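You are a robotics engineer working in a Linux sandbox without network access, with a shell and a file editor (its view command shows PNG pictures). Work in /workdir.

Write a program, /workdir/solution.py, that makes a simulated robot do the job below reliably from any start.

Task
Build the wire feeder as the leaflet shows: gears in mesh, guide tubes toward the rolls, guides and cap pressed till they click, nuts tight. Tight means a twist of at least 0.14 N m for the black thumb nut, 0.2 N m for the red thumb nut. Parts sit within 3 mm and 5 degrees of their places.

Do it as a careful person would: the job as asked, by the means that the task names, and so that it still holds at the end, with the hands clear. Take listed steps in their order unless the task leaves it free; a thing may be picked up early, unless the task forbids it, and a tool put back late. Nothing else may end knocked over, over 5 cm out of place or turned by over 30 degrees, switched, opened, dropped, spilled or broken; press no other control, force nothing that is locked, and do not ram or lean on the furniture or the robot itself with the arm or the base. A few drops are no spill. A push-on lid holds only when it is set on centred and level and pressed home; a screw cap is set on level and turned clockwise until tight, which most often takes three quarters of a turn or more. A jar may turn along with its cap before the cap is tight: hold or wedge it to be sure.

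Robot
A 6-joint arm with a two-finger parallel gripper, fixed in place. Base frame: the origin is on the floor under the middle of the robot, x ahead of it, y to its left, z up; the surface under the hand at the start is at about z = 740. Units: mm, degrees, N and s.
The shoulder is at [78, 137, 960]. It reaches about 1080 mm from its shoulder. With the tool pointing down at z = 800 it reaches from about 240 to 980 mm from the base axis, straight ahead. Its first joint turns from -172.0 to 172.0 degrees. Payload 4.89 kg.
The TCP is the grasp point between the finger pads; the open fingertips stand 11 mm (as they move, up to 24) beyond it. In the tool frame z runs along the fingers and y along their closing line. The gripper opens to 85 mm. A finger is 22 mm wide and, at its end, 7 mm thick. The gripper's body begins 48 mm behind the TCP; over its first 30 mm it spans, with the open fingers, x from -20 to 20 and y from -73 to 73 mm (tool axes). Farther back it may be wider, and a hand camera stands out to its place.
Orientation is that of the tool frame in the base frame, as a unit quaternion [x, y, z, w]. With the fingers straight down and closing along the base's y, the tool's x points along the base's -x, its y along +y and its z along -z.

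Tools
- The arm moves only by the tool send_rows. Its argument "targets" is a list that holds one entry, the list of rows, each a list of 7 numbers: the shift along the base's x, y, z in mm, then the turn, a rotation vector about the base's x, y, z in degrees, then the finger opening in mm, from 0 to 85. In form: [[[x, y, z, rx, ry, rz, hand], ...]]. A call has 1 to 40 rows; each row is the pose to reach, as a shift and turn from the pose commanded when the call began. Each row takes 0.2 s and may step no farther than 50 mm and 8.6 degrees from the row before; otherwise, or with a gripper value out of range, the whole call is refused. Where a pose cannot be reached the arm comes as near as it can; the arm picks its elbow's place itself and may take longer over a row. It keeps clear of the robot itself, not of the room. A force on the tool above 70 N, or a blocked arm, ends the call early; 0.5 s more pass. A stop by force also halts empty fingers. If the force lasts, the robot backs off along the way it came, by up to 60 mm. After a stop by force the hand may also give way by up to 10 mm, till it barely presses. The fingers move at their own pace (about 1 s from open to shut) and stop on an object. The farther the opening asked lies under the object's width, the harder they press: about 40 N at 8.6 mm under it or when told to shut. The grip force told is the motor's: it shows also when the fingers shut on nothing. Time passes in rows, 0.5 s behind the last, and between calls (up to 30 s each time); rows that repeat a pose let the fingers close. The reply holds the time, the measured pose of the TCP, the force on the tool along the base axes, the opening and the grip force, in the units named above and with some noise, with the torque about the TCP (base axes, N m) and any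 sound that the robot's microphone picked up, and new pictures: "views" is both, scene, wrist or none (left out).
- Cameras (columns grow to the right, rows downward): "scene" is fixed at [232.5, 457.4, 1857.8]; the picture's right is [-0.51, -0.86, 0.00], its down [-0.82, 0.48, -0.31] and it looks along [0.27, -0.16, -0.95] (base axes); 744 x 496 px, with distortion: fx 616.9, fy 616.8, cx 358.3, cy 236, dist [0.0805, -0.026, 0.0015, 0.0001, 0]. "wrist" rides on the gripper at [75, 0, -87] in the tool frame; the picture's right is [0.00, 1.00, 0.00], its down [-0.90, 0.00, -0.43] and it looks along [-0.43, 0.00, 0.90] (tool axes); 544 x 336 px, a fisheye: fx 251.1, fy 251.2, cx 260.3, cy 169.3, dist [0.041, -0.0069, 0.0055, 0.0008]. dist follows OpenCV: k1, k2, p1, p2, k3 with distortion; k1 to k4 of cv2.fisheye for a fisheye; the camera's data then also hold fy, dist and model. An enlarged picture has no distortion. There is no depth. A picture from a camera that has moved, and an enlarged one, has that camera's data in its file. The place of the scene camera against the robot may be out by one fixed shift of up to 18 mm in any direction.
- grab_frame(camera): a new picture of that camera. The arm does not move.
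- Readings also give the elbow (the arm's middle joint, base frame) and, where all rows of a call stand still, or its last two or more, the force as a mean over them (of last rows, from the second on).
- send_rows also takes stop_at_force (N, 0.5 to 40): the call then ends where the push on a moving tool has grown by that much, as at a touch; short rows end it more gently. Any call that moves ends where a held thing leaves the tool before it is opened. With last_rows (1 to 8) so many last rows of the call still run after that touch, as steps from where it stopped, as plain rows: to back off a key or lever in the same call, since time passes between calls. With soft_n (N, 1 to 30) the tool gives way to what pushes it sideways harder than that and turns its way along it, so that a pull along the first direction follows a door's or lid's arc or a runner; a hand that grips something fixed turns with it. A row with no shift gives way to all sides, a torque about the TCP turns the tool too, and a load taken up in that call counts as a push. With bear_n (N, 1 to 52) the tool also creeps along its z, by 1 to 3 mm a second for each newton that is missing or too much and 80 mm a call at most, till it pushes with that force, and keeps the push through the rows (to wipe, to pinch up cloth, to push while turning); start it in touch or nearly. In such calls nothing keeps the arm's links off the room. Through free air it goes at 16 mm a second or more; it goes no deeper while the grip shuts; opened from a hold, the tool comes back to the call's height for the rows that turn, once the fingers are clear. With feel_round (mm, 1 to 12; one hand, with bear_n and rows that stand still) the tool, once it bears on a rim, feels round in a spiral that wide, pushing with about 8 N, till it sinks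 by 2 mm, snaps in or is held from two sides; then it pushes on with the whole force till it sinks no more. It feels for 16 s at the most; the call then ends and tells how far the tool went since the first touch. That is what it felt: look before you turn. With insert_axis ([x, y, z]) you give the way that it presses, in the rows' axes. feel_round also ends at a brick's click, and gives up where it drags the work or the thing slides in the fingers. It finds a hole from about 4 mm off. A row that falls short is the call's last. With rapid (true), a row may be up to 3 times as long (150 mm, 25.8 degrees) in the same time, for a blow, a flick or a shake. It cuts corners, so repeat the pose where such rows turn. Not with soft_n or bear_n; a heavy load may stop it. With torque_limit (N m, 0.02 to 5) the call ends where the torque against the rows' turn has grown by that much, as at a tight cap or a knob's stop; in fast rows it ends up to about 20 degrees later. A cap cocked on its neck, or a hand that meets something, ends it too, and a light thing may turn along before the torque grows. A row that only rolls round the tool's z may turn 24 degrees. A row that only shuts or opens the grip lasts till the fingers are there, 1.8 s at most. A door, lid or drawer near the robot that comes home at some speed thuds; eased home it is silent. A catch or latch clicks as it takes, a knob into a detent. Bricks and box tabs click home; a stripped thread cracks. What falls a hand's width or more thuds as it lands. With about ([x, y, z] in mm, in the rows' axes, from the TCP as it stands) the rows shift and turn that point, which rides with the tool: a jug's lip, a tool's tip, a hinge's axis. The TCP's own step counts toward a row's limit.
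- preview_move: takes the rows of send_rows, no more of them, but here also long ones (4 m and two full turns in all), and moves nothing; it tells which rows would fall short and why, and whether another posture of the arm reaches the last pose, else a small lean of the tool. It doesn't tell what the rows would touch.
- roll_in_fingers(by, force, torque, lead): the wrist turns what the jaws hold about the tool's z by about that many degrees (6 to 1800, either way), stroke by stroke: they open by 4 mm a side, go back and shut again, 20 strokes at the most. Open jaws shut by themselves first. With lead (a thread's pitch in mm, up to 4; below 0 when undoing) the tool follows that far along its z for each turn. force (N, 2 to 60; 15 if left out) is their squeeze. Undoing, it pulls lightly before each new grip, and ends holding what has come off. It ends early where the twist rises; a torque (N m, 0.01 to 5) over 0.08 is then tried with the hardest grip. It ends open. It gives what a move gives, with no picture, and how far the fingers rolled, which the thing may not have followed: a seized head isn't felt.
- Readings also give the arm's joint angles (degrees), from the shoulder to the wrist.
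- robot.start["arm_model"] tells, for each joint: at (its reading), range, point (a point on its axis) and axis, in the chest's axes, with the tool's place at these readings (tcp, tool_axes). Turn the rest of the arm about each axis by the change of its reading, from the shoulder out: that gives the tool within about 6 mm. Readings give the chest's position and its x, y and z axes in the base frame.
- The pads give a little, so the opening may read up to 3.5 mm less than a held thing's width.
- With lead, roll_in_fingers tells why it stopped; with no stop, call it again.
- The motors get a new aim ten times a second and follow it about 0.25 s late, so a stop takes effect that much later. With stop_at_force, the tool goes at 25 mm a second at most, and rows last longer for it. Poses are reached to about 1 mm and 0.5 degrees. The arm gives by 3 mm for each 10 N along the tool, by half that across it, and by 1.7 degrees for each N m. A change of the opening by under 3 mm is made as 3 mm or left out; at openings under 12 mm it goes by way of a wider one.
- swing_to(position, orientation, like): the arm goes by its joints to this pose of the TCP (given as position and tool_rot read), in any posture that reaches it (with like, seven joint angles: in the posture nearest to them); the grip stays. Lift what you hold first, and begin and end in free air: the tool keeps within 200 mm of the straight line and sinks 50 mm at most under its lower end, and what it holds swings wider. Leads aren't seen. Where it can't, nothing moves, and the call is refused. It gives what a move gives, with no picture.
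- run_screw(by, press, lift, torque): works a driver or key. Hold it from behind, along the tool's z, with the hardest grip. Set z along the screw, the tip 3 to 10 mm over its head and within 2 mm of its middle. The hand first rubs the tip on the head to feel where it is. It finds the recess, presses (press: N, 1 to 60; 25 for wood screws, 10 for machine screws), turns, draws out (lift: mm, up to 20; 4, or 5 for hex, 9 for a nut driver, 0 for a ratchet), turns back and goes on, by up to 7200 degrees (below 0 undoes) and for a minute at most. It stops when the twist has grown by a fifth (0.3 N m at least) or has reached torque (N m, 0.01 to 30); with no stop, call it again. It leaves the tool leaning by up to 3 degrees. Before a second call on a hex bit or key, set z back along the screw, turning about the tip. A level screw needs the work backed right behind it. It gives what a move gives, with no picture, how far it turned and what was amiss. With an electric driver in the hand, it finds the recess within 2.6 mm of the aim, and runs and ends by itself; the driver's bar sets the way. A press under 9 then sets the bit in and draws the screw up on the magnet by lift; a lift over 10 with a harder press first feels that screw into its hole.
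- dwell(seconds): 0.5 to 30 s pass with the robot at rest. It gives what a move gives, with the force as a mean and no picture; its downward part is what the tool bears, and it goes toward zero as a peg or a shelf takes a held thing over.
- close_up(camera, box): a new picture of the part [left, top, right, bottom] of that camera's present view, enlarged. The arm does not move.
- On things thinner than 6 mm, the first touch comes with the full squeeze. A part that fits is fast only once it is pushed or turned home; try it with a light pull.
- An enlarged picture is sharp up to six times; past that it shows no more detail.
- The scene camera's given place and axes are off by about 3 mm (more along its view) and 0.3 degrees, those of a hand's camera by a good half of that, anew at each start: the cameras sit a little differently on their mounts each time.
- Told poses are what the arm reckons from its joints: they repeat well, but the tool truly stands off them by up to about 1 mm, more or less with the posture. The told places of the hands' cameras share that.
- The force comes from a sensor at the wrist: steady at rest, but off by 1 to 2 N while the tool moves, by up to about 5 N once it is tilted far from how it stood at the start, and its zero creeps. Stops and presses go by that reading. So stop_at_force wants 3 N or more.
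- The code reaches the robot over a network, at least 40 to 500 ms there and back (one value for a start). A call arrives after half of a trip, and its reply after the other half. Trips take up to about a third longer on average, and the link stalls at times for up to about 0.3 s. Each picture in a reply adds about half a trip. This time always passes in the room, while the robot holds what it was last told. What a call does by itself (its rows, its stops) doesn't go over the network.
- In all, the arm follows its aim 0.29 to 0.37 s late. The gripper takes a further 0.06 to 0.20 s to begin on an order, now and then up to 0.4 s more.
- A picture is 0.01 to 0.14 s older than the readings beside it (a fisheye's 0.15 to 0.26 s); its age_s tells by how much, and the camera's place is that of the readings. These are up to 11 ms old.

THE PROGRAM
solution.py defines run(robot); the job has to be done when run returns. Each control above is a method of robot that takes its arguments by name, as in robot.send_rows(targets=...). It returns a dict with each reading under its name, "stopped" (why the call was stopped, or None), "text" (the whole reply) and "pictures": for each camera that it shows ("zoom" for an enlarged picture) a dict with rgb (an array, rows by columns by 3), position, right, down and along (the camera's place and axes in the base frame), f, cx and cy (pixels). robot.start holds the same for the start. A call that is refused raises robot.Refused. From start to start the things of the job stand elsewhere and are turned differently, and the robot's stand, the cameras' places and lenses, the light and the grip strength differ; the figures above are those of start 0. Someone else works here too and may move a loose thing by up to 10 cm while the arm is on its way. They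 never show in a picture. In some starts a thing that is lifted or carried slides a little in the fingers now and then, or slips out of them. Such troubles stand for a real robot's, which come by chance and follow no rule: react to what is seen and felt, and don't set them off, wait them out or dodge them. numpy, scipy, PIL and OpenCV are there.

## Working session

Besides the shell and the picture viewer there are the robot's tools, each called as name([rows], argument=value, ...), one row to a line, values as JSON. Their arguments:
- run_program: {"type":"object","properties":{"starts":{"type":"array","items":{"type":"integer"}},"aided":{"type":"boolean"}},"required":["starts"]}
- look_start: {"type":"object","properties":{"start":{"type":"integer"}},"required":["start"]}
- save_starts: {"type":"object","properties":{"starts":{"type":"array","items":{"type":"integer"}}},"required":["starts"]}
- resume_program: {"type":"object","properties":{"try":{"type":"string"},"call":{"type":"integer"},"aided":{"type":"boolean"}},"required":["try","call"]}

Start 0 reads:
t: 0.0
position: [629.4, 62.3, 1044.9]
tool_rot: [0.0, 1.0, 0.0, 0.0]
contact_force: [0.0, 0.0, 0.0]
moment: [0.0, 0.0, 0.0]
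finger_gap: 85.2
grip_force: 0.0
joint angles: [-7.3, 10.2, 0.0, 93.2, 103.5, 90.0, -7.3]
elbow: [135.9, -2.9, 1378.1]
chest position: [-0.2, 0.0, 960.0]
chest axes: [[1.0, 0.0, 0.0], [0.0, 1.0, 0.0], [0.0, 0.0, 1.0]]
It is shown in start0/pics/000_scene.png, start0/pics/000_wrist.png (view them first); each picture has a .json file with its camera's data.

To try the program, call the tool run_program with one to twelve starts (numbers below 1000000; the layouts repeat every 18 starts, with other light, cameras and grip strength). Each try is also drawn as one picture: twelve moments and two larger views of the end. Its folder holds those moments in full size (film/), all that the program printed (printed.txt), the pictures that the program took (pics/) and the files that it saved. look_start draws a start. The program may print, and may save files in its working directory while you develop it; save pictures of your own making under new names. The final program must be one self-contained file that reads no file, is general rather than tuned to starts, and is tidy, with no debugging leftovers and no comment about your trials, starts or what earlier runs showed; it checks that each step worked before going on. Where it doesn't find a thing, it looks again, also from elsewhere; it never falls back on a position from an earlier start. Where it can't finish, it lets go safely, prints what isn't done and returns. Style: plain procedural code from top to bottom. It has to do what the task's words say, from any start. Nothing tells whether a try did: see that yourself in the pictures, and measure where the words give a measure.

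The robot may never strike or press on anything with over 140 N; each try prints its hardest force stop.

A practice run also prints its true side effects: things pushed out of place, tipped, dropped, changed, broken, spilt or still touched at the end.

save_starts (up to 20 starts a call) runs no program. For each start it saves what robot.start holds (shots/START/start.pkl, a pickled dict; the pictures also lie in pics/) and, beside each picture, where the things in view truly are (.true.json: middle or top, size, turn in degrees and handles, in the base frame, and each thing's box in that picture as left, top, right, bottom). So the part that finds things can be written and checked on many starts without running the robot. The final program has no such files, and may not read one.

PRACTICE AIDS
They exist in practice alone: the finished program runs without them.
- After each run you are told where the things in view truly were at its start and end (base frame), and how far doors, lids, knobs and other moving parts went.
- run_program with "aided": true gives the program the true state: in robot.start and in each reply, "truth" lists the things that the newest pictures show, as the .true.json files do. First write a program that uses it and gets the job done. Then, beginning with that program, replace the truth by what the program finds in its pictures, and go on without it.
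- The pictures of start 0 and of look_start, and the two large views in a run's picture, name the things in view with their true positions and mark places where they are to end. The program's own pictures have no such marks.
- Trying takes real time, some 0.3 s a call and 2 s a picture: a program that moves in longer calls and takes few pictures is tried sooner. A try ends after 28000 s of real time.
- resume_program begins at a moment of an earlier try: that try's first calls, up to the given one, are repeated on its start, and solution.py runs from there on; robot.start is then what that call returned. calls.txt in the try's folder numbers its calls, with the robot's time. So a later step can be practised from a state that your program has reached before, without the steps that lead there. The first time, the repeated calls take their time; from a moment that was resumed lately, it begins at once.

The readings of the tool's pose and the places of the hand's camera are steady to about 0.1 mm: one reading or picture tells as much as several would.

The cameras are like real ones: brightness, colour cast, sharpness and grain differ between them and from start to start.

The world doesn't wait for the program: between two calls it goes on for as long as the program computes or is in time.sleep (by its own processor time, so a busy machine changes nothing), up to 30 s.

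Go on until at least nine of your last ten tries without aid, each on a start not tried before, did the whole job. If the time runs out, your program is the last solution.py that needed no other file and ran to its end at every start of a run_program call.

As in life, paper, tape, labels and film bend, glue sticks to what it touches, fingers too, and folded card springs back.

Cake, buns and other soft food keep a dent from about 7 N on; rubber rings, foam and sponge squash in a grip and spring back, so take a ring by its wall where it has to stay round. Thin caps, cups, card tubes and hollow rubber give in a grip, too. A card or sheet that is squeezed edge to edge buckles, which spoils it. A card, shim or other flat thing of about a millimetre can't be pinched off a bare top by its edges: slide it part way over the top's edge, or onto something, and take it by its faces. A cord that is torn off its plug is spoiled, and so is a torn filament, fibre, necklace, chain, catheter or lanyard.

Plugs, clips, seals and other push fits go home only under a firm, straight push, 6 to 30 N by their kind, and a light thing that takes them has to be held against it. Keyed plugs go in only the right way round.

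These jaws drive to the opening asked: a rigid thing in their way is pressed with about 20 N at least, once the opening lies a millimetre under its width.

```bash
cd /workdir; ls -laR . | head -50; cat start0/pics/*.json; nproc; free -g; python3 -V
```

```text
.:
total 16
drwxr-xr-x  4 agent agent 4096 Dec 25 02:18 .
drwxr-xr-x 22 root  root  4096 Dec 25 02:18 ..
drwxr-xr-x  2 agent agent 4096 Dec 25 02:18 pics
drwxr-xr-x  3 agent agent 4096 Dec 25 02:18 start0

./pics:
total 8
drwxr-xr-x 2 agent agent 4096 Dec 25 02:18 .
drwxr-xr-x 4 agent agent 4096 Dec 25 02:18 ..

./start0:
total 12
drwxr-xr-x 3 agent agent 4096 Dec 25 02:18 .
drwxr-xr-x 4 agent agent 4096 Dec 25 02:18 ..
drwxr-xr-x 2 agent agent 4096 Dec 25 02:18 pics

./start0/pics:
total 736
drwxr-xr-x 2 agent agent   4096 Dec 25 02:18 .
drwxr-xr-x 3 agent agent   4096 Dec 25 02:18 ..
-rw-r--r-- 1 agent agent    270 Jan  1  1970 000_scene.json
-rw-r--r-- 1 agent agent 462988 Jan  1  1970 000_scene.png
-rw-r--r-- 1 agent agent    269 Jan  1  1970 000_wrist.json
-rw-r--r-- 1 agent agent 269286 Jan  1  1970 000_wrist.png
{"position": [232.5, 457.4, 1857.8], "right": [-0.508, -0.8614, 0.0], "down": [-0.818, 0.4824, -0.3134], "along": [0.27, -0.1592, -0.9496], "f": 616.9, "cx": 358.3, "cy": 236.0, "fy": 616.8, "dist": [0.0805, -0.026, 0.0015, 0.0001, 0], "model": "radial", "age_s": 0.088}{"position": [554.3, 61.5, 1132.6], "right": [0.0014, 1.0, -0.0011], "down": [0.9021, -0.0008, 0.4313], "along": [0.4313, -0.0015, -0.9021], "f": 251.1, "cx": 260.3, "cy": 169.3, "fy": 251.2, "dist": [0.041, -0.0069, 0.0055, 0.0008], "model": "fisheye", "age_s": 0.232}2
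               total        used        free      shared  buff/cache   available
Mem:               3           0           3           0           0           3
Swap:              0           0           0
Python 3.13.15
```

View /workdir/start0/pics/000_scene.png

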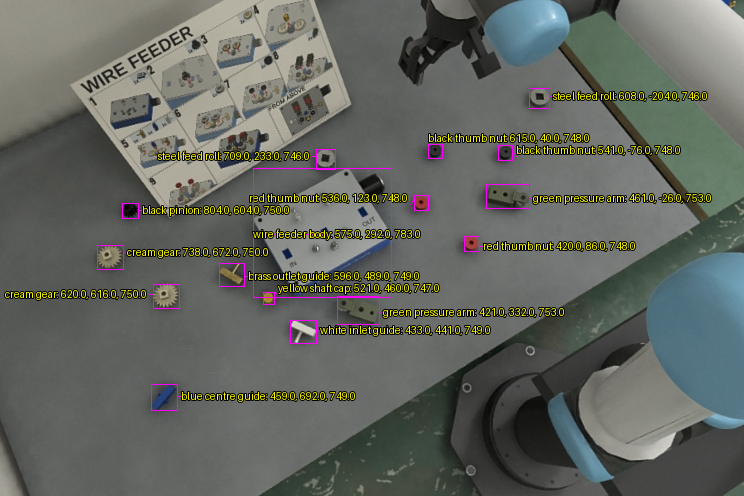

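View /workdir/start0/pics/000_wrist.png

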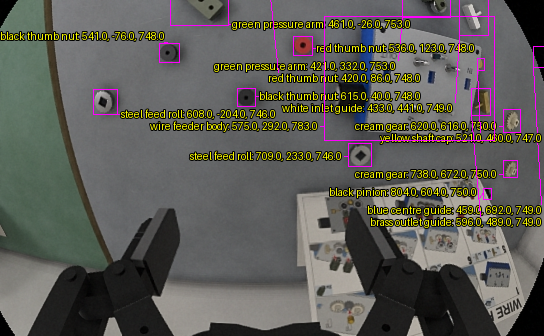

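save_starts(starts=[0,1,2,3,4,5,6,7,8,9,10,11,12,13,14,15,16,17])

```text
shots/0: start.pkl, pics/000_scene.true.json, pics/000_wrist.true.json
shots/1: start.pkl, pics/000_scene.true.json, pics/000_wrist.true.json
shots/2: start.pkl, pics/000_scene.true.json, pics/000_wrist.true.json
shots/3: start.pkl, pics/000_scene.true.json, pics/000_wrist.true.json
shots/4: start.pkl, pics/000_scene.true.json, pics/000_wrist.true.json
shots/5: start.pkl, pics/000_scene.true.json, pics/000_wrist.true.json
shots/6: start.pkl, pics/000_scene.true.json, pics/000_wrist.true.json
shots/7: start.pkl, pics/000_scene.true.json, pics/000_wrist.true.json
shots/8: start.pkl, pics/000_scene.true.json, pics/000_wrist.true.json
shots/9: start.pkl, pics/000_scene.true.json, pics/000_wrist.true.json
shots/10: start.pkl, pics/000_scene.true.json, pics/000_wrist.true.json
shots/11: start.pkl, pics/000_scene.true.json, pics/000_wrist.true.json
shots/12: start.pkl, pics/000_scene.true.json, pics/000_wrist.true.json
shots/13: start.pkl, pics/000_scene.true.json, pics/000_wrist.true.json
shots/14: start.pkl, pics/000_scene.true.json, pics/000_wrist.true.json
shots/15: start.pkl, pics/000_scene.true.json, pics/000_wrist.true.json
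shots/16: start.pkl, pics/000_scene.true.json, pics/000_wrist.true.json
shots/17: start.pkl, pics/000_scene.true.json, pics/000_wrist.true.json
```

```bash
cd /workdir; cat > solution.py <<'E'
import numpy as np
from PIL import Image
def run(robot):
    print({k:v for k,v in robot.start.items() if k!='pictures'})
    for i,b in enumerate([[60,0,360,230],[70,40,210,160],[170,0,330,110],[110,110,250,220],[220,50,360,160],[245,160,400,300],[90,190,260,320],[250,270,400,360]]):
        r=robot.close_up(camera='scene',box=b)
        print(r['text'], r['pictures']['zoom']['rgb'].shape)
E
python3 -c "import cv2,scipy,numpy;print(cv2.__version__,scipy.__version__,numpy.__version__)"; pip list 2>/dev/null
```

```text
4.12.0 1.16.1 2.3.5
```

run_program(starts=[0], aided=true)

```text
start 0: the program ran to its end; ended at 1 s after 8 calls; force stops 0; side effects: none; picture: runs/002_start0/film.png
truly, at the start (base frame, mm): black pinion middle [804.0, 604.0, 750.0], turned 52.0 degrees; cream gear middle [620.0, 616.0, 750.0], turned -106.0 degrees; steel feed roll middle [608.0, -204.0, 746.0], turned -121.0 degrees; green pressure arm middle [421.0, 332.0, 753.0], turned 131.0 degrees; cream gear middle [738.0, 672.0, 750.0], turned 175.0 degrees; steel feed roll middle [709.0, 233.0, 746.0], turned 50.0 degrees; green pressure arm middle [461.0, -26.0, 753.0], turned -45.0 degrees; black thumb nut middle [615.0, 40.0, 748.0], turned 142.0 degrees; red thumb nut middle [536.0, 123.0, 748.0], turned 148.0 degrees; black thumb nut middle [541.0, -76.0, 748.0], turned 150.0 degrees; red thumb nut middle [420.0, 86.0, 748.0], turned 170.0 degrees; white inlet guide middle [433.0, 441.0, 749.0], turned 125.0 degrees; blue centre guide middle [459.0,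 692.0, 749.0], turned -159.0 degrees; brass outlet guide middle [596.0, 489.0, 749.0], turned 119.0 degrees; yellow shaft cap middle [521.0, 460.0, 747.0], turned -13.0 degrees; wire feeder body middle [575.0, 292.0, 783.0], turned -90.0 degrees
truly, at the end (base frame, mm): black pinion middle [804.0, 604.0, 750.0], turned 52.0 degrees; cream gear middle [620.0, 616.0, 750.0], turned -106.0 degrees; steel feed roll middle [608.0, -204.0, 746.0], turned -121.0 degrees; green pressure arm middle [421.0, 332.0, 753.0], turned 131.0 degrees; cream gear middle [738.0, 672.0, 750.0], turned 175.0 degrees; steel feed roll middle [709.0, 233.0, 746.0], turned 50.0 degrees; green pressure arm middle [461.0, -26.0, 753.0], turned -45.0 degrees; black thumb nut middle [615.0, 40.0, 748.0], turned 142.0 degrees; red thumb nut middle [536.0, 123.0, 748.0], turned 148.0 degrees; black thumb nut middle [541.0, -76.0, 748.0], turned 150.0 degrees; red thumb nut middle [420.0, 86.0, 748.0], turned 170.0 degrees; white inlet guide middle [433.0, 441.0, 749.0], turned 125.0 degrees; blue centre guide middle [459.0, 692.0, 749.0], turned -159.0 degrees; brass outlet guide middle [596.0, 489.0, 749.0], turned 119.0 degrees; yellow shaft cap middle [521.0, 460.0, 747.0], turned -13.0 degrees; wire feeder body middle [575.0, 292.0, 783.0], turned -90.0 degrees
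 766.0]}, {'name': 'black thumb nut', 'centre': [615.0, 40.0, 748.0], 'size': [26.0, 26.0, 16.0], 'yaw': 142.0, 'tilt': 0, 'foot_top_z': [740.0, 756.0]}, {'name': 'red thumb nut', 'centre': [536.0, 123.0, 748.0], 'size': [26.0, 26.0, 16.0], 'yaw': 148.0, 'tilt': 0, 'foot_top_z': [740.0, 756.0]}, {'name': 'black thumb nut', 'centre': [541.0, -76.0, 748.0], 'size': [26.0, 26.0, 16.0], 'yaw': 150.0, 'tilt': 0, 'foot_top_z': [740.0, 756.0]}, {'name': 'red thumb nut', 'centre': [420.0, 86.0, 748.0], 'size': [26.0, 26.0, 16.0], 'yaw': 170.0, 'tilt': 0, 'foot_top_z': [740.0, 756.0]}, {'name': 'white inlet guide', 'centre': [433.0, 441.0, 749.0], 'size': [34.0, 18.0, 44.0], 'yaw': 125.0, 'tilt': 90, 'foot_top_z': [740.0, 758.0]}, {'name': 'blue centre guide', 'centre': [459.0, 692.0, 749.0], 'size': [22.0, 18.0, 44.0], 'yaw': -159.0, 'tilt': 90, 'foot_top_z': [740.0, 758.0]}, {'name': 'brass outlet guide', 'centre': [596.0, 489.0, 749.0], 'size': [34.0, 18.0, 44.0], 'yaw': 119.0, 'tilt': 90, 'foot_top_z': [740.0, 758.0]}, {'name': 'yellow shaft cap', 'centre': [521.0, 460.0, 747.0], 'size': [18.0, 18.0, 15.0], 'yaw': -13.0, 'tilt': 0, 'foot_top_z': [740.0, 755.0]}, {'name': 'wire feeder body', 'centre': [575.0, 292.0, 783.0], 'size': [246.0, 155.0, 87.0], 'yaw': -90.0, 'tilt': 0, 'foot_top_z': [740.0, 827.0]}], 'arm_model': {'at': [-7.29, 10.24, 0.0, 93.21, 103.47, 90.01, -7.28], 'range': [[-170.0, 170.0], [-95.0, 112.0], [0.0, 0.0], [2.0, 164.0], [-66.0, 273.0], [-170.0, 170.0], [-175.0, 175.0]], 'point': [[60.0, 0.0, 0.0], [77.5, 136.9, 0.0], [77.5, 136.9, 0.0], [135.9, -2.6, 418.2], [514.0, -51.0, 327.0], [530.1, 75.0, 327.0], [629.4, 62.3, 227.1]], 'axis': [[0.0, 0.0, 1.0], [0.1269, 0.9919, 0.0], [0.0, 0.0, 0.0], [0.1269, 0.9919, 0.0], [-0.1269, -0.9919, 0.0], [-0.9919, 0.1269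, -0.0003], [0.0003, -0.0002, -1.0]], 'slides': [False, False, False, False, False, False, False], 'tcp': [629.4, 62.2, 85.0], 'tool_axes': [[-1.0, 0.0002, -0.0003], [0.0002, 1.0, -0.0002], [0.0003, -0.0002, -1.0]]}}
2.20 times; it has an f, cx and cy of its own (500, 744, 3)
4.20 times; it has an f, cx and cy of its own (500, 744, 3)
4.60 times; it has an f, cx and cy of its own (500, 744, 3)
4.57 times; it has an f, cx and cy of its own (500, 744, 3)
4.58 times; it has an f, cx and cy of its own (500, 744, 3)
3.58 times; it has an f, cx and cy of its own (500, 744, 3)
3.86 times; it has an f, cx and cy of its own (500, 744, 3)
4.97 times; it has an f, cx and cy of its own (500, 744, 3)
```

```bash
cd /workdir; ls -R runs | head -50; cat runs/002_start0/printed.txt | head -c 6000; cat runs/002_start0/calls.txt; cat shots/0/pics/000_scene.true.json
```

```text
runs:
002_start0

runs/002_start0:
calls.txt
film
film.png
pics
printed.txt
solution.py

runs/002_start0/film:
00_0s.png
01_0s.png
02_0s.png
03_0s.png
04_0s.png
05_0s.png
06_1s.png
07_1s.png
08_1s.png
09_1s.png
10_1s.png
11_1s.png

runs/002_start0/pics:
000_scene.json
000_scene.png
000_wrist.json
000_wrist.png
001_zoom.json
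001_zoom.png
002_zoom.json
002_zoom.png
003_zoom.json
003_zoom.png
004_zoom.json
004_zoom.png
005_zoom.json
005_zoom.png
006_zoom.json
006_zoom.png
007_zoom.json
007_zoom.png
008_zoom.json
008_zoom.png
{'stopped': None, 'text': 't: 0.0\nposition: [629.4, 62.3, 1044.9]\ntool_rot: [0.0, 1.0, 0.0, 0.0]\ncontact_force: [0.0, 0.0, 0.0]\nmoment: [0.0, 0.0, 0.0]\nfinger_gap: 85.2\ngrip_force: 0.0\njoint angles: [-7.3, 10.2, 0.0, 93.2, 103.5, 90.0, -7.3]\nelbow: [135.9, -2.9, 1378.1]\nchest position: [-0.2, 0.0, 960.0]\nchest axes: [[1.0, 0.0, 0.0], [0.0, 1.0, 0.0], [0.0, 0.0, 1.0]]', 't': 0.0, 'position': [629.4, 62.3, 1044.9], 'tool_rot': [0.0, 1.0, 0.0, 0.0], 'contact_force': [0.0, 0.0, 0.0], 'moment': [0.0, 0.0, 0.0], 'finger_gap': 85.2, 'grip_force': 0.0, 'joint angles': [-7.3, 10.2, 0.0, 93.2, 103.5, 90.0, -7.3], 'elbow': [135.9, -2.9, 1378.1], 'chest position': [-0.2, 0.0, 960.0], 'chest axes': [[1.0, 0.0, 0.0], [0.0, 1.0, 0.0], [0.0, 0.0, 1.0]], 'truth': [{'name': 'black pinion', 'centre': [804.0, 604.0, 750.0], 'size': [28.0, 28.0, 20.0], 'yaw': 52.0, 'tilt': 0, 'foot_top_z': [740.0, 759.0]}, {'name': 'cream gear', 'centre': [620.0, 616.0, 750.0], 'size': [44.0, 44.0, 20.0], 'yaw': -106.0, 'tilt': 0, 'foot_top_z': [740.0, 760.0]}, {'name': 'steel feed roll', 'centre': [608.0, -204.0, 746.0], 'size': [37.0, 37.0, 12.0], 'yaw': -121.0, 'tilt': 0, 'foot_top_z': [740.0, 752.0]}, {'name': 'green pressure arm', 'centre': [421.0, 332.0, 753.0], 'size': [30.0, 76.0, 26.0], 'yaw': 131.0, 'tilt': 0, 'foot_top_z': [740.0, 766.0]}, {'name': 'cream gear', 'centre': [738.0, 672.0, 750.0], 'size': [44.0, 44.0, 20.0], 'yaw': 175.0, 'tilt': 0, 'foot_top_z': [740.0, 760.0]}, {'name': 'steel feed roll', 'centre': [709.0, 233.0, 746.0], 'size': [37.0, 37.0, 12.0], 'yaw': 50.0, 'tilt': 0, 'foot_top_z':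 [740.0, 752.0]}, {'name': 'green pressure arm', 'centre': [461.0, -26.0, 753.0], 'size': [30.0, 76.0, 26.0], 'yaw': -45.0, 'tilt': 0, 'foot_top_z': [740.0, 766.0]}, {'name': 'black thumb nut', 'centre': [615.0, 40.0, 748.0], 'size': [26.0, 26.0, 16.0], 'yaw': 142.0, 'tilt': 0, 'foot_top_z': [740.0, 756.0]}, {'name': 'red thumb nut', 'centre': [536.0, 123.0, 748.0], 'size': [26.0, 26.0, 16.0], 'yaw': 148.0, 'tilt': 0, 'foot_top_z': [740.0, 756.0]}, {'name': 'black thumb nut', 'centre': [541.0, -76.0, 748.0], 'size': [26.0, 26.0, 16.0], 'yaw': 150.0, 'tilt': 0, 'foot_top_z': [740.0, 756.0]}, {'name': 'red thumb nut', 'centre': [420.0, 86.0, 748.0], 'size': [26.0, 26.0, 16.0], 'yaw': 170.0, 'tilt': 0, 'foot_top_z': [740.0, 756.0]}, {'name': 'white inlet guide', 'centre': [433.0, 441.0, 749.0], 'size': [34.0, 18.0, 44.0], 'yaw': 125.0, 'tilt': 90, 'foot_top_z': [740.0, 758.0]}, {'name': 'blue centre guide', 'centre': [459.0, 692.0, 749.0], 'size': [22.0, 18.0, 44.0], 'yaw': -159.0, 'tilt': 90, 'foot_top_z': [740.0, 758.0]}, {'name': 'brass outlet guide', 'centre': [596.0, 489.0, 749.0], 'size': [34.0, 18.0, 44.0], 'yaw': 119.0, 'tilt': 90, 'foot_top_z': [740.0, 758.0]}, {'name': 'yellow shaft cap', 'centre': [521.0, 460.0, 747.0], 'size': [18.0, 18.0, 15.0], 'yaw': -13.0, 'tilt': 0, 'foot_top_z': [740.0, 755.0]}, {'name': 'wire feeder body', 'centre': [575.0, 292.0, 783.0], 'size': [246.0, 155.0, 87.0], 'yaw': -90.0, 'tilt': 0, 'foot_top_z': [740.0, 827.0]}], 'arm_model': {'at': [-7.29, 10.24, 0.0, 93.21, 103.47, 90.01, -7.28], 'range': [[-170.0, 170.0], [-95.0, 112.0], [0.0, 0.0], [2.0, 164.0], [-66.0, 273.0], [-170.0, 170.0], [-175.0, 175.0]], 'point': [[60.0, 0.0, 0.0], [77.5, 136.9, 0.0], [77.5, 136.9, 0.0], [135.9, -2.6, 418.2], [514.0, -51.0, 327.0], [530.1, 75.0, 327.0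], [629.4, 62.3, 227.1]], 'axis': [[0.0, 0.0, 1.0], [0.1269, 0.9919, 0.0], [0.0, 0.0, 0.0], [0.1269, 0.9919, 0.0], [-0.1269, -0.9919, 0.0], [-0.9919, 0.1269, -0.0003], [0.0003, -0.0002, -1.0]], 'slides': [False, False, False, False, False, False, False], 'tcp': [629.4, 62.2, 85.0], 'tool_axes': [[-1.0, 0.0002, -0.0003], [0.0002, 1.0, -0.0002], [0.0003, -0.0002, -1.0]]}}
2.20 times; it has an f, cx and cy of its own (500, 744, 3)
4.20 times; it has an f, cx and cy of its own (500, 744, 3)
4.60 times; it has an f, cx and cy of its own (500, 744, 3)
4.57 times; it has an f, cx and cy of its own (500, 744, 3)
4.58 times; it has an f, cx and cy of its own (500, 744, 3)
3.58 times; it has an f, cx and cy of its own (500, 744, 3)
3.86 times; it has an f, cx and cy of its own (500, 744, 3)
4.97 times; it has an f, cx and cy of its own (500, 744, 3)
1 0.1 s close_up
2 0.3 s close_up
3 0.3 s close_up
4 0.4 s close_up
5 0.5 s close_up
6 0.6 s close_up
7 0.7 s close_up
8 0.8 s close_up
{"time_s": 0.0, "things": [{"name": "black pinion", "centre": [804.0, 604.0, 750.0], "size": [28.0, 28.0, 20.0], "yaw": 52.0, "tilt": 0, "foot_top_z": [740.0, 759.0], "box": [122, 203, 138, 218]}, {"name": "cream gear", "centre": [620.0, 616.0, 750.0], "size": [44.0, 44.0, 20.0], "yaw": -106.0, "tilt": 0, "foot_top_z": [740.0, 760.0], "box": [153, 284, 179, 308]}, {"name": "steel feed roll", "centre": [608.0, -204.0, 746.0], "size": [37.0, 37.0, 12.0], "yaw": -121.0, "tilt": 0, "foot_top_z": [740.0, 752.0], "box": [529, 88, 549, 108]}, {"name": "green pressure arm", "centre": [421.0, 332.0, 753.0], "size": [30.0, 76.0, 26.0], "yaw": 131.0, "tilt": 0, "foot_top_z": [740.0, 766.0], "box": [337, 296, 379, 324]}, {"name": "cream gear", "centre": [738.0, 672.0, 750.0], "size": [44.0, 44.0, 20.0], "yaw": 175.0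, "tilt": 0, "foot_top_z": [740.0, 760.0], "box": [97, 245, 123, 269]}, {"name": "steel feed roll", "centre": [709.0, 233.0, 746.0], "size": [37.0, 37.0, 12.0], "yaw": 50.0, "tilt": 0, "foot_top_z": [740.0, 752.0], "box": [316, 149, 335, 169]}, {"name": "green pressure arm", "centre": [461.0, -26.0, 753.0], "size": [30.0, 76.0, 26.0], "yaw": -45.0, "tilt": 0, "foot_top_z": [740.0, 766.0], "box": [486, 184, 529, 208]}, {"name": "black thumb nut", "centre": [615.0, 40.0, 748.0], "size": [26.0, 26.0, 16.0], "yaw": 142.0, "tilt": 0, "foot_top_z": [740.0, 756.0], "box": [428, 144, 442, 158]}, {"name": "red thumb nut", "centre": [536.0, 123.0, 748.0], "size": [26.0, 26.0, 16.0], "yaw": 148.0, "tilt": 0, "foot_top_z": [740.0, 756.0], "box": [414, 195, 428, 210]}, {"name": "black thumb nut", "centre": [541.0, -76.0, 748.0], "size": [26.0, 26.0, 16.0], "yaw": 150.0, "tilt": 0, "foot_top_z": [740.0, 756.0], "box": [498, 145, 512, 160]}, {"name": "red thumb nut", "centre": [420.0, 86.0, 748.0], "size": [26.0, 26.0, 16.0], "yaw": 170.0, "tilt": 0, "foot_top_z": [740.0, 756.0], "box": [464, 236, 479, 251]}, {"name": "white inlet guide", "centre": [433.0, 441.0, 749.0], "size": [34.0, 18.0, 44.0], "yaw": 125.0, "tilt": 90, "foot_top_z": [740.0, 758.0], "box": [290, 320, 316, 343]}, {"name": "blue centre guide", "centre": [459.0, 692.0, 749.0], "size": [22.0, 18.0, 44.0], "yaw": -159.0, "tilt": 90, "foot_top_z": [740.0, 758.0], "box": [151, 384, 177, 410]}, {"name": "brass outlet guide", "centre": [596.0, 489.0, 749.0], "size": [34.0, 18.0, 44.0], "yaw": 119.0, "tilt": 90, "foot_top_z": [740.0, 758.0], "box": [219, 263, 244, 286]}, {"name": "yellow shaft cap", "centre": [521.0, 460.0, 747.0], "size": [18.0, 18.0, 15.0], "yaw": -13.0, "tilt": 0, "foot_top_z": [740.0, 755.0], "box": [263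, 292, 274, 304]}, {"name": "wire feeder body", "centre": [575.0, 292.0, 783.0], "size": [246.0, 155.0, 87.0], "yaw": -90.0, "tilt": 0, "foot_top_z": [740.0, 827.0], "box": [253, 168, 391, 297]}]}
```

View /workdir/runs/002_start0/pics/001_zoom.png

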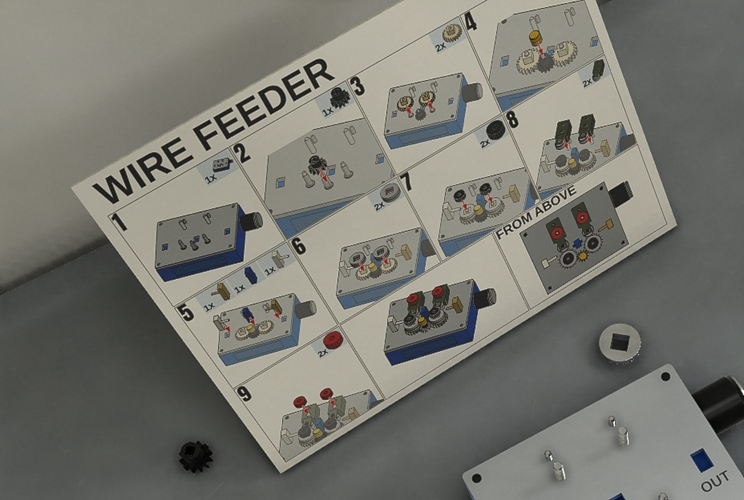

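View /workdir/runs/002_start0/pics/006_zoom.png

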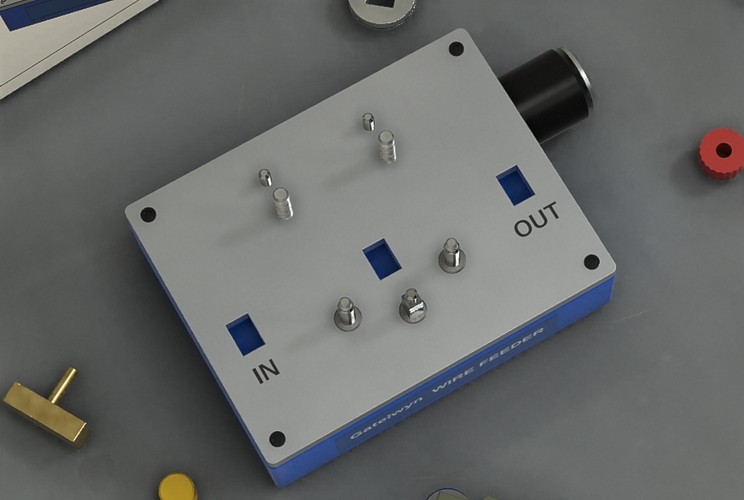

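View /workdir/runs/002_start0/film.png

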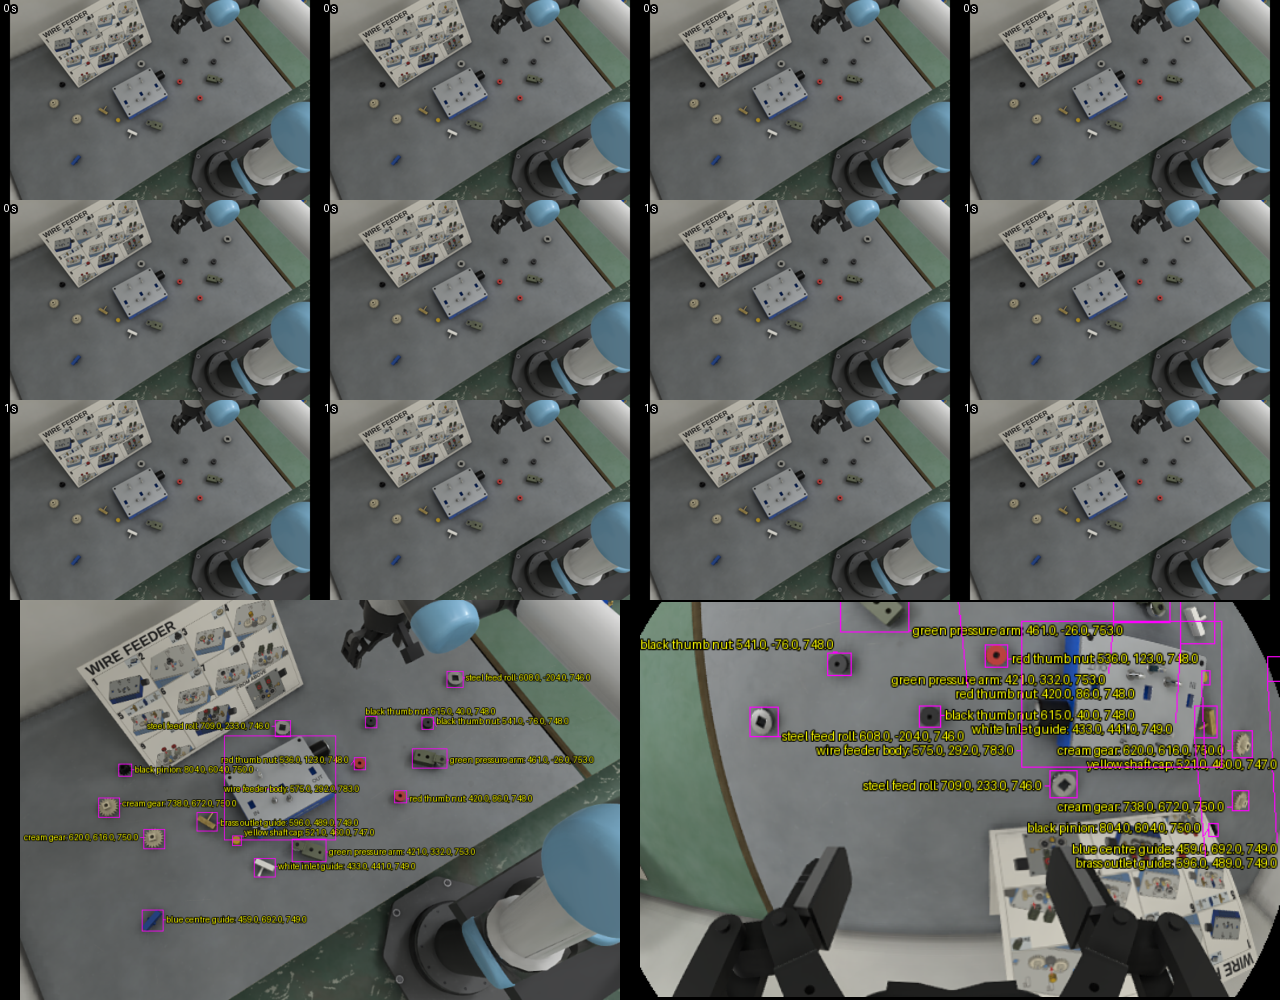

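```bash
cd /workdir; python3 - <<'E'
from PIL import Image
import json,pickle
W=Image.new('RGB',(744*3,496*3))
for k in range(2):
    for i in range(9):
        W.paste(Image.open(f'shots/{k*9+i}/pics/000_scene.png'),((i%3)*744,(i//3)*496))
    W.save(f'pics/all{k}.png')
for i in range(18):
    s=pickle.load(open(f'shots/{i}/start.pkl','rb'))
    t=json.load(open(f'shots/{i}/pics/000_scene.true.json'))['things']
    b=[x for x in t if 'body' in x['name']]
    print(i,s['position'],s['tool_rot'],s['chest position'],s['pictures']['scene']['position'],s['pictures']['scene']['along'],len(t),b[0]['centre'],b[0]['size'],b[0]['yaw'],b[0]['foot_top_z'])
print(s['pictures']['scene'].keys(), s['pictures']['wrist'].keys())
E
```

```text
0 [629.4, 62.3, 1044.9] [0.0, 1.0, 0.0, 0.0] [-0.2, 0.0, 960.0] [ 232.5  457.4 1857.8] [ 0.27   -0.1592 -0.9496] 16 [575.0, 292.0, 783.0] [246.0, 155.0, 87.0] -90.0 [740.0, 827.0]
1 [579.7, 91.3, 1010.0] [0.0, 1.0, 0.0, 0.0] [-0.1, 0.1, 960.1] [ 210.1  443.3 1840.4] [ 0.3543 -0.0872 -0.9311] 16 [625.0, 292.0, 783.0] [246.0, 155.0, 87.0] -90.0 [740.0, 827.0]
2 [550.8, 102.0, 1063.6] [0.0, 1.0, 0.0, 0.0] [-0.0, 0.0, 959.9] [ 231.8 -558.6 1508.3] [ 0.3427  0.6478 -0.6804] 16 [675.0, 242.0, 783.0] [246.0, 155.0, 87.0] -90.0 [740.0, 827.0]
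3 [562.3, -235.2, 1072.7] [0.0, 1.0, 0.0, 0.0] [-0.1, 0.1, 960.0] [ 413.2 -352.7 1901.2] [ 0.2068  0.085  -0.9747] 16 [725.0, -208.0, 783.0] [246.0, 155.0, 87.0] -90.0 [740.0, 827.0]
4 [439.7, -147.0, 1055.0] [0.0, 1.0, 0.0, 0.0] [0.0, 0.1, 959.9] [ 211.   234.1 2101.6] [ 0.3236 -0.2554 -0.9111] 16 [725.0, -108.0, 783.0] [246.0, 155.0, 87.0] -90.0 [740.0, 827.0]
5 [544.9, 129.8, 1041.1] [0.0, 1.0, 0.0, 0.0] [0.2, -0.0, 960.0] [ 165.6 -103.8 2169.3] [ 0.3183  0.1813 -0.9305] 16 [625.0, 192.0, 783.0] [246.0, 155.0, 87.0] -90.0 [740.0, 827.0]Traceback (most recent call last):
  File "<stdin>", line 12, in <module>
IndexError: list index out of range
```

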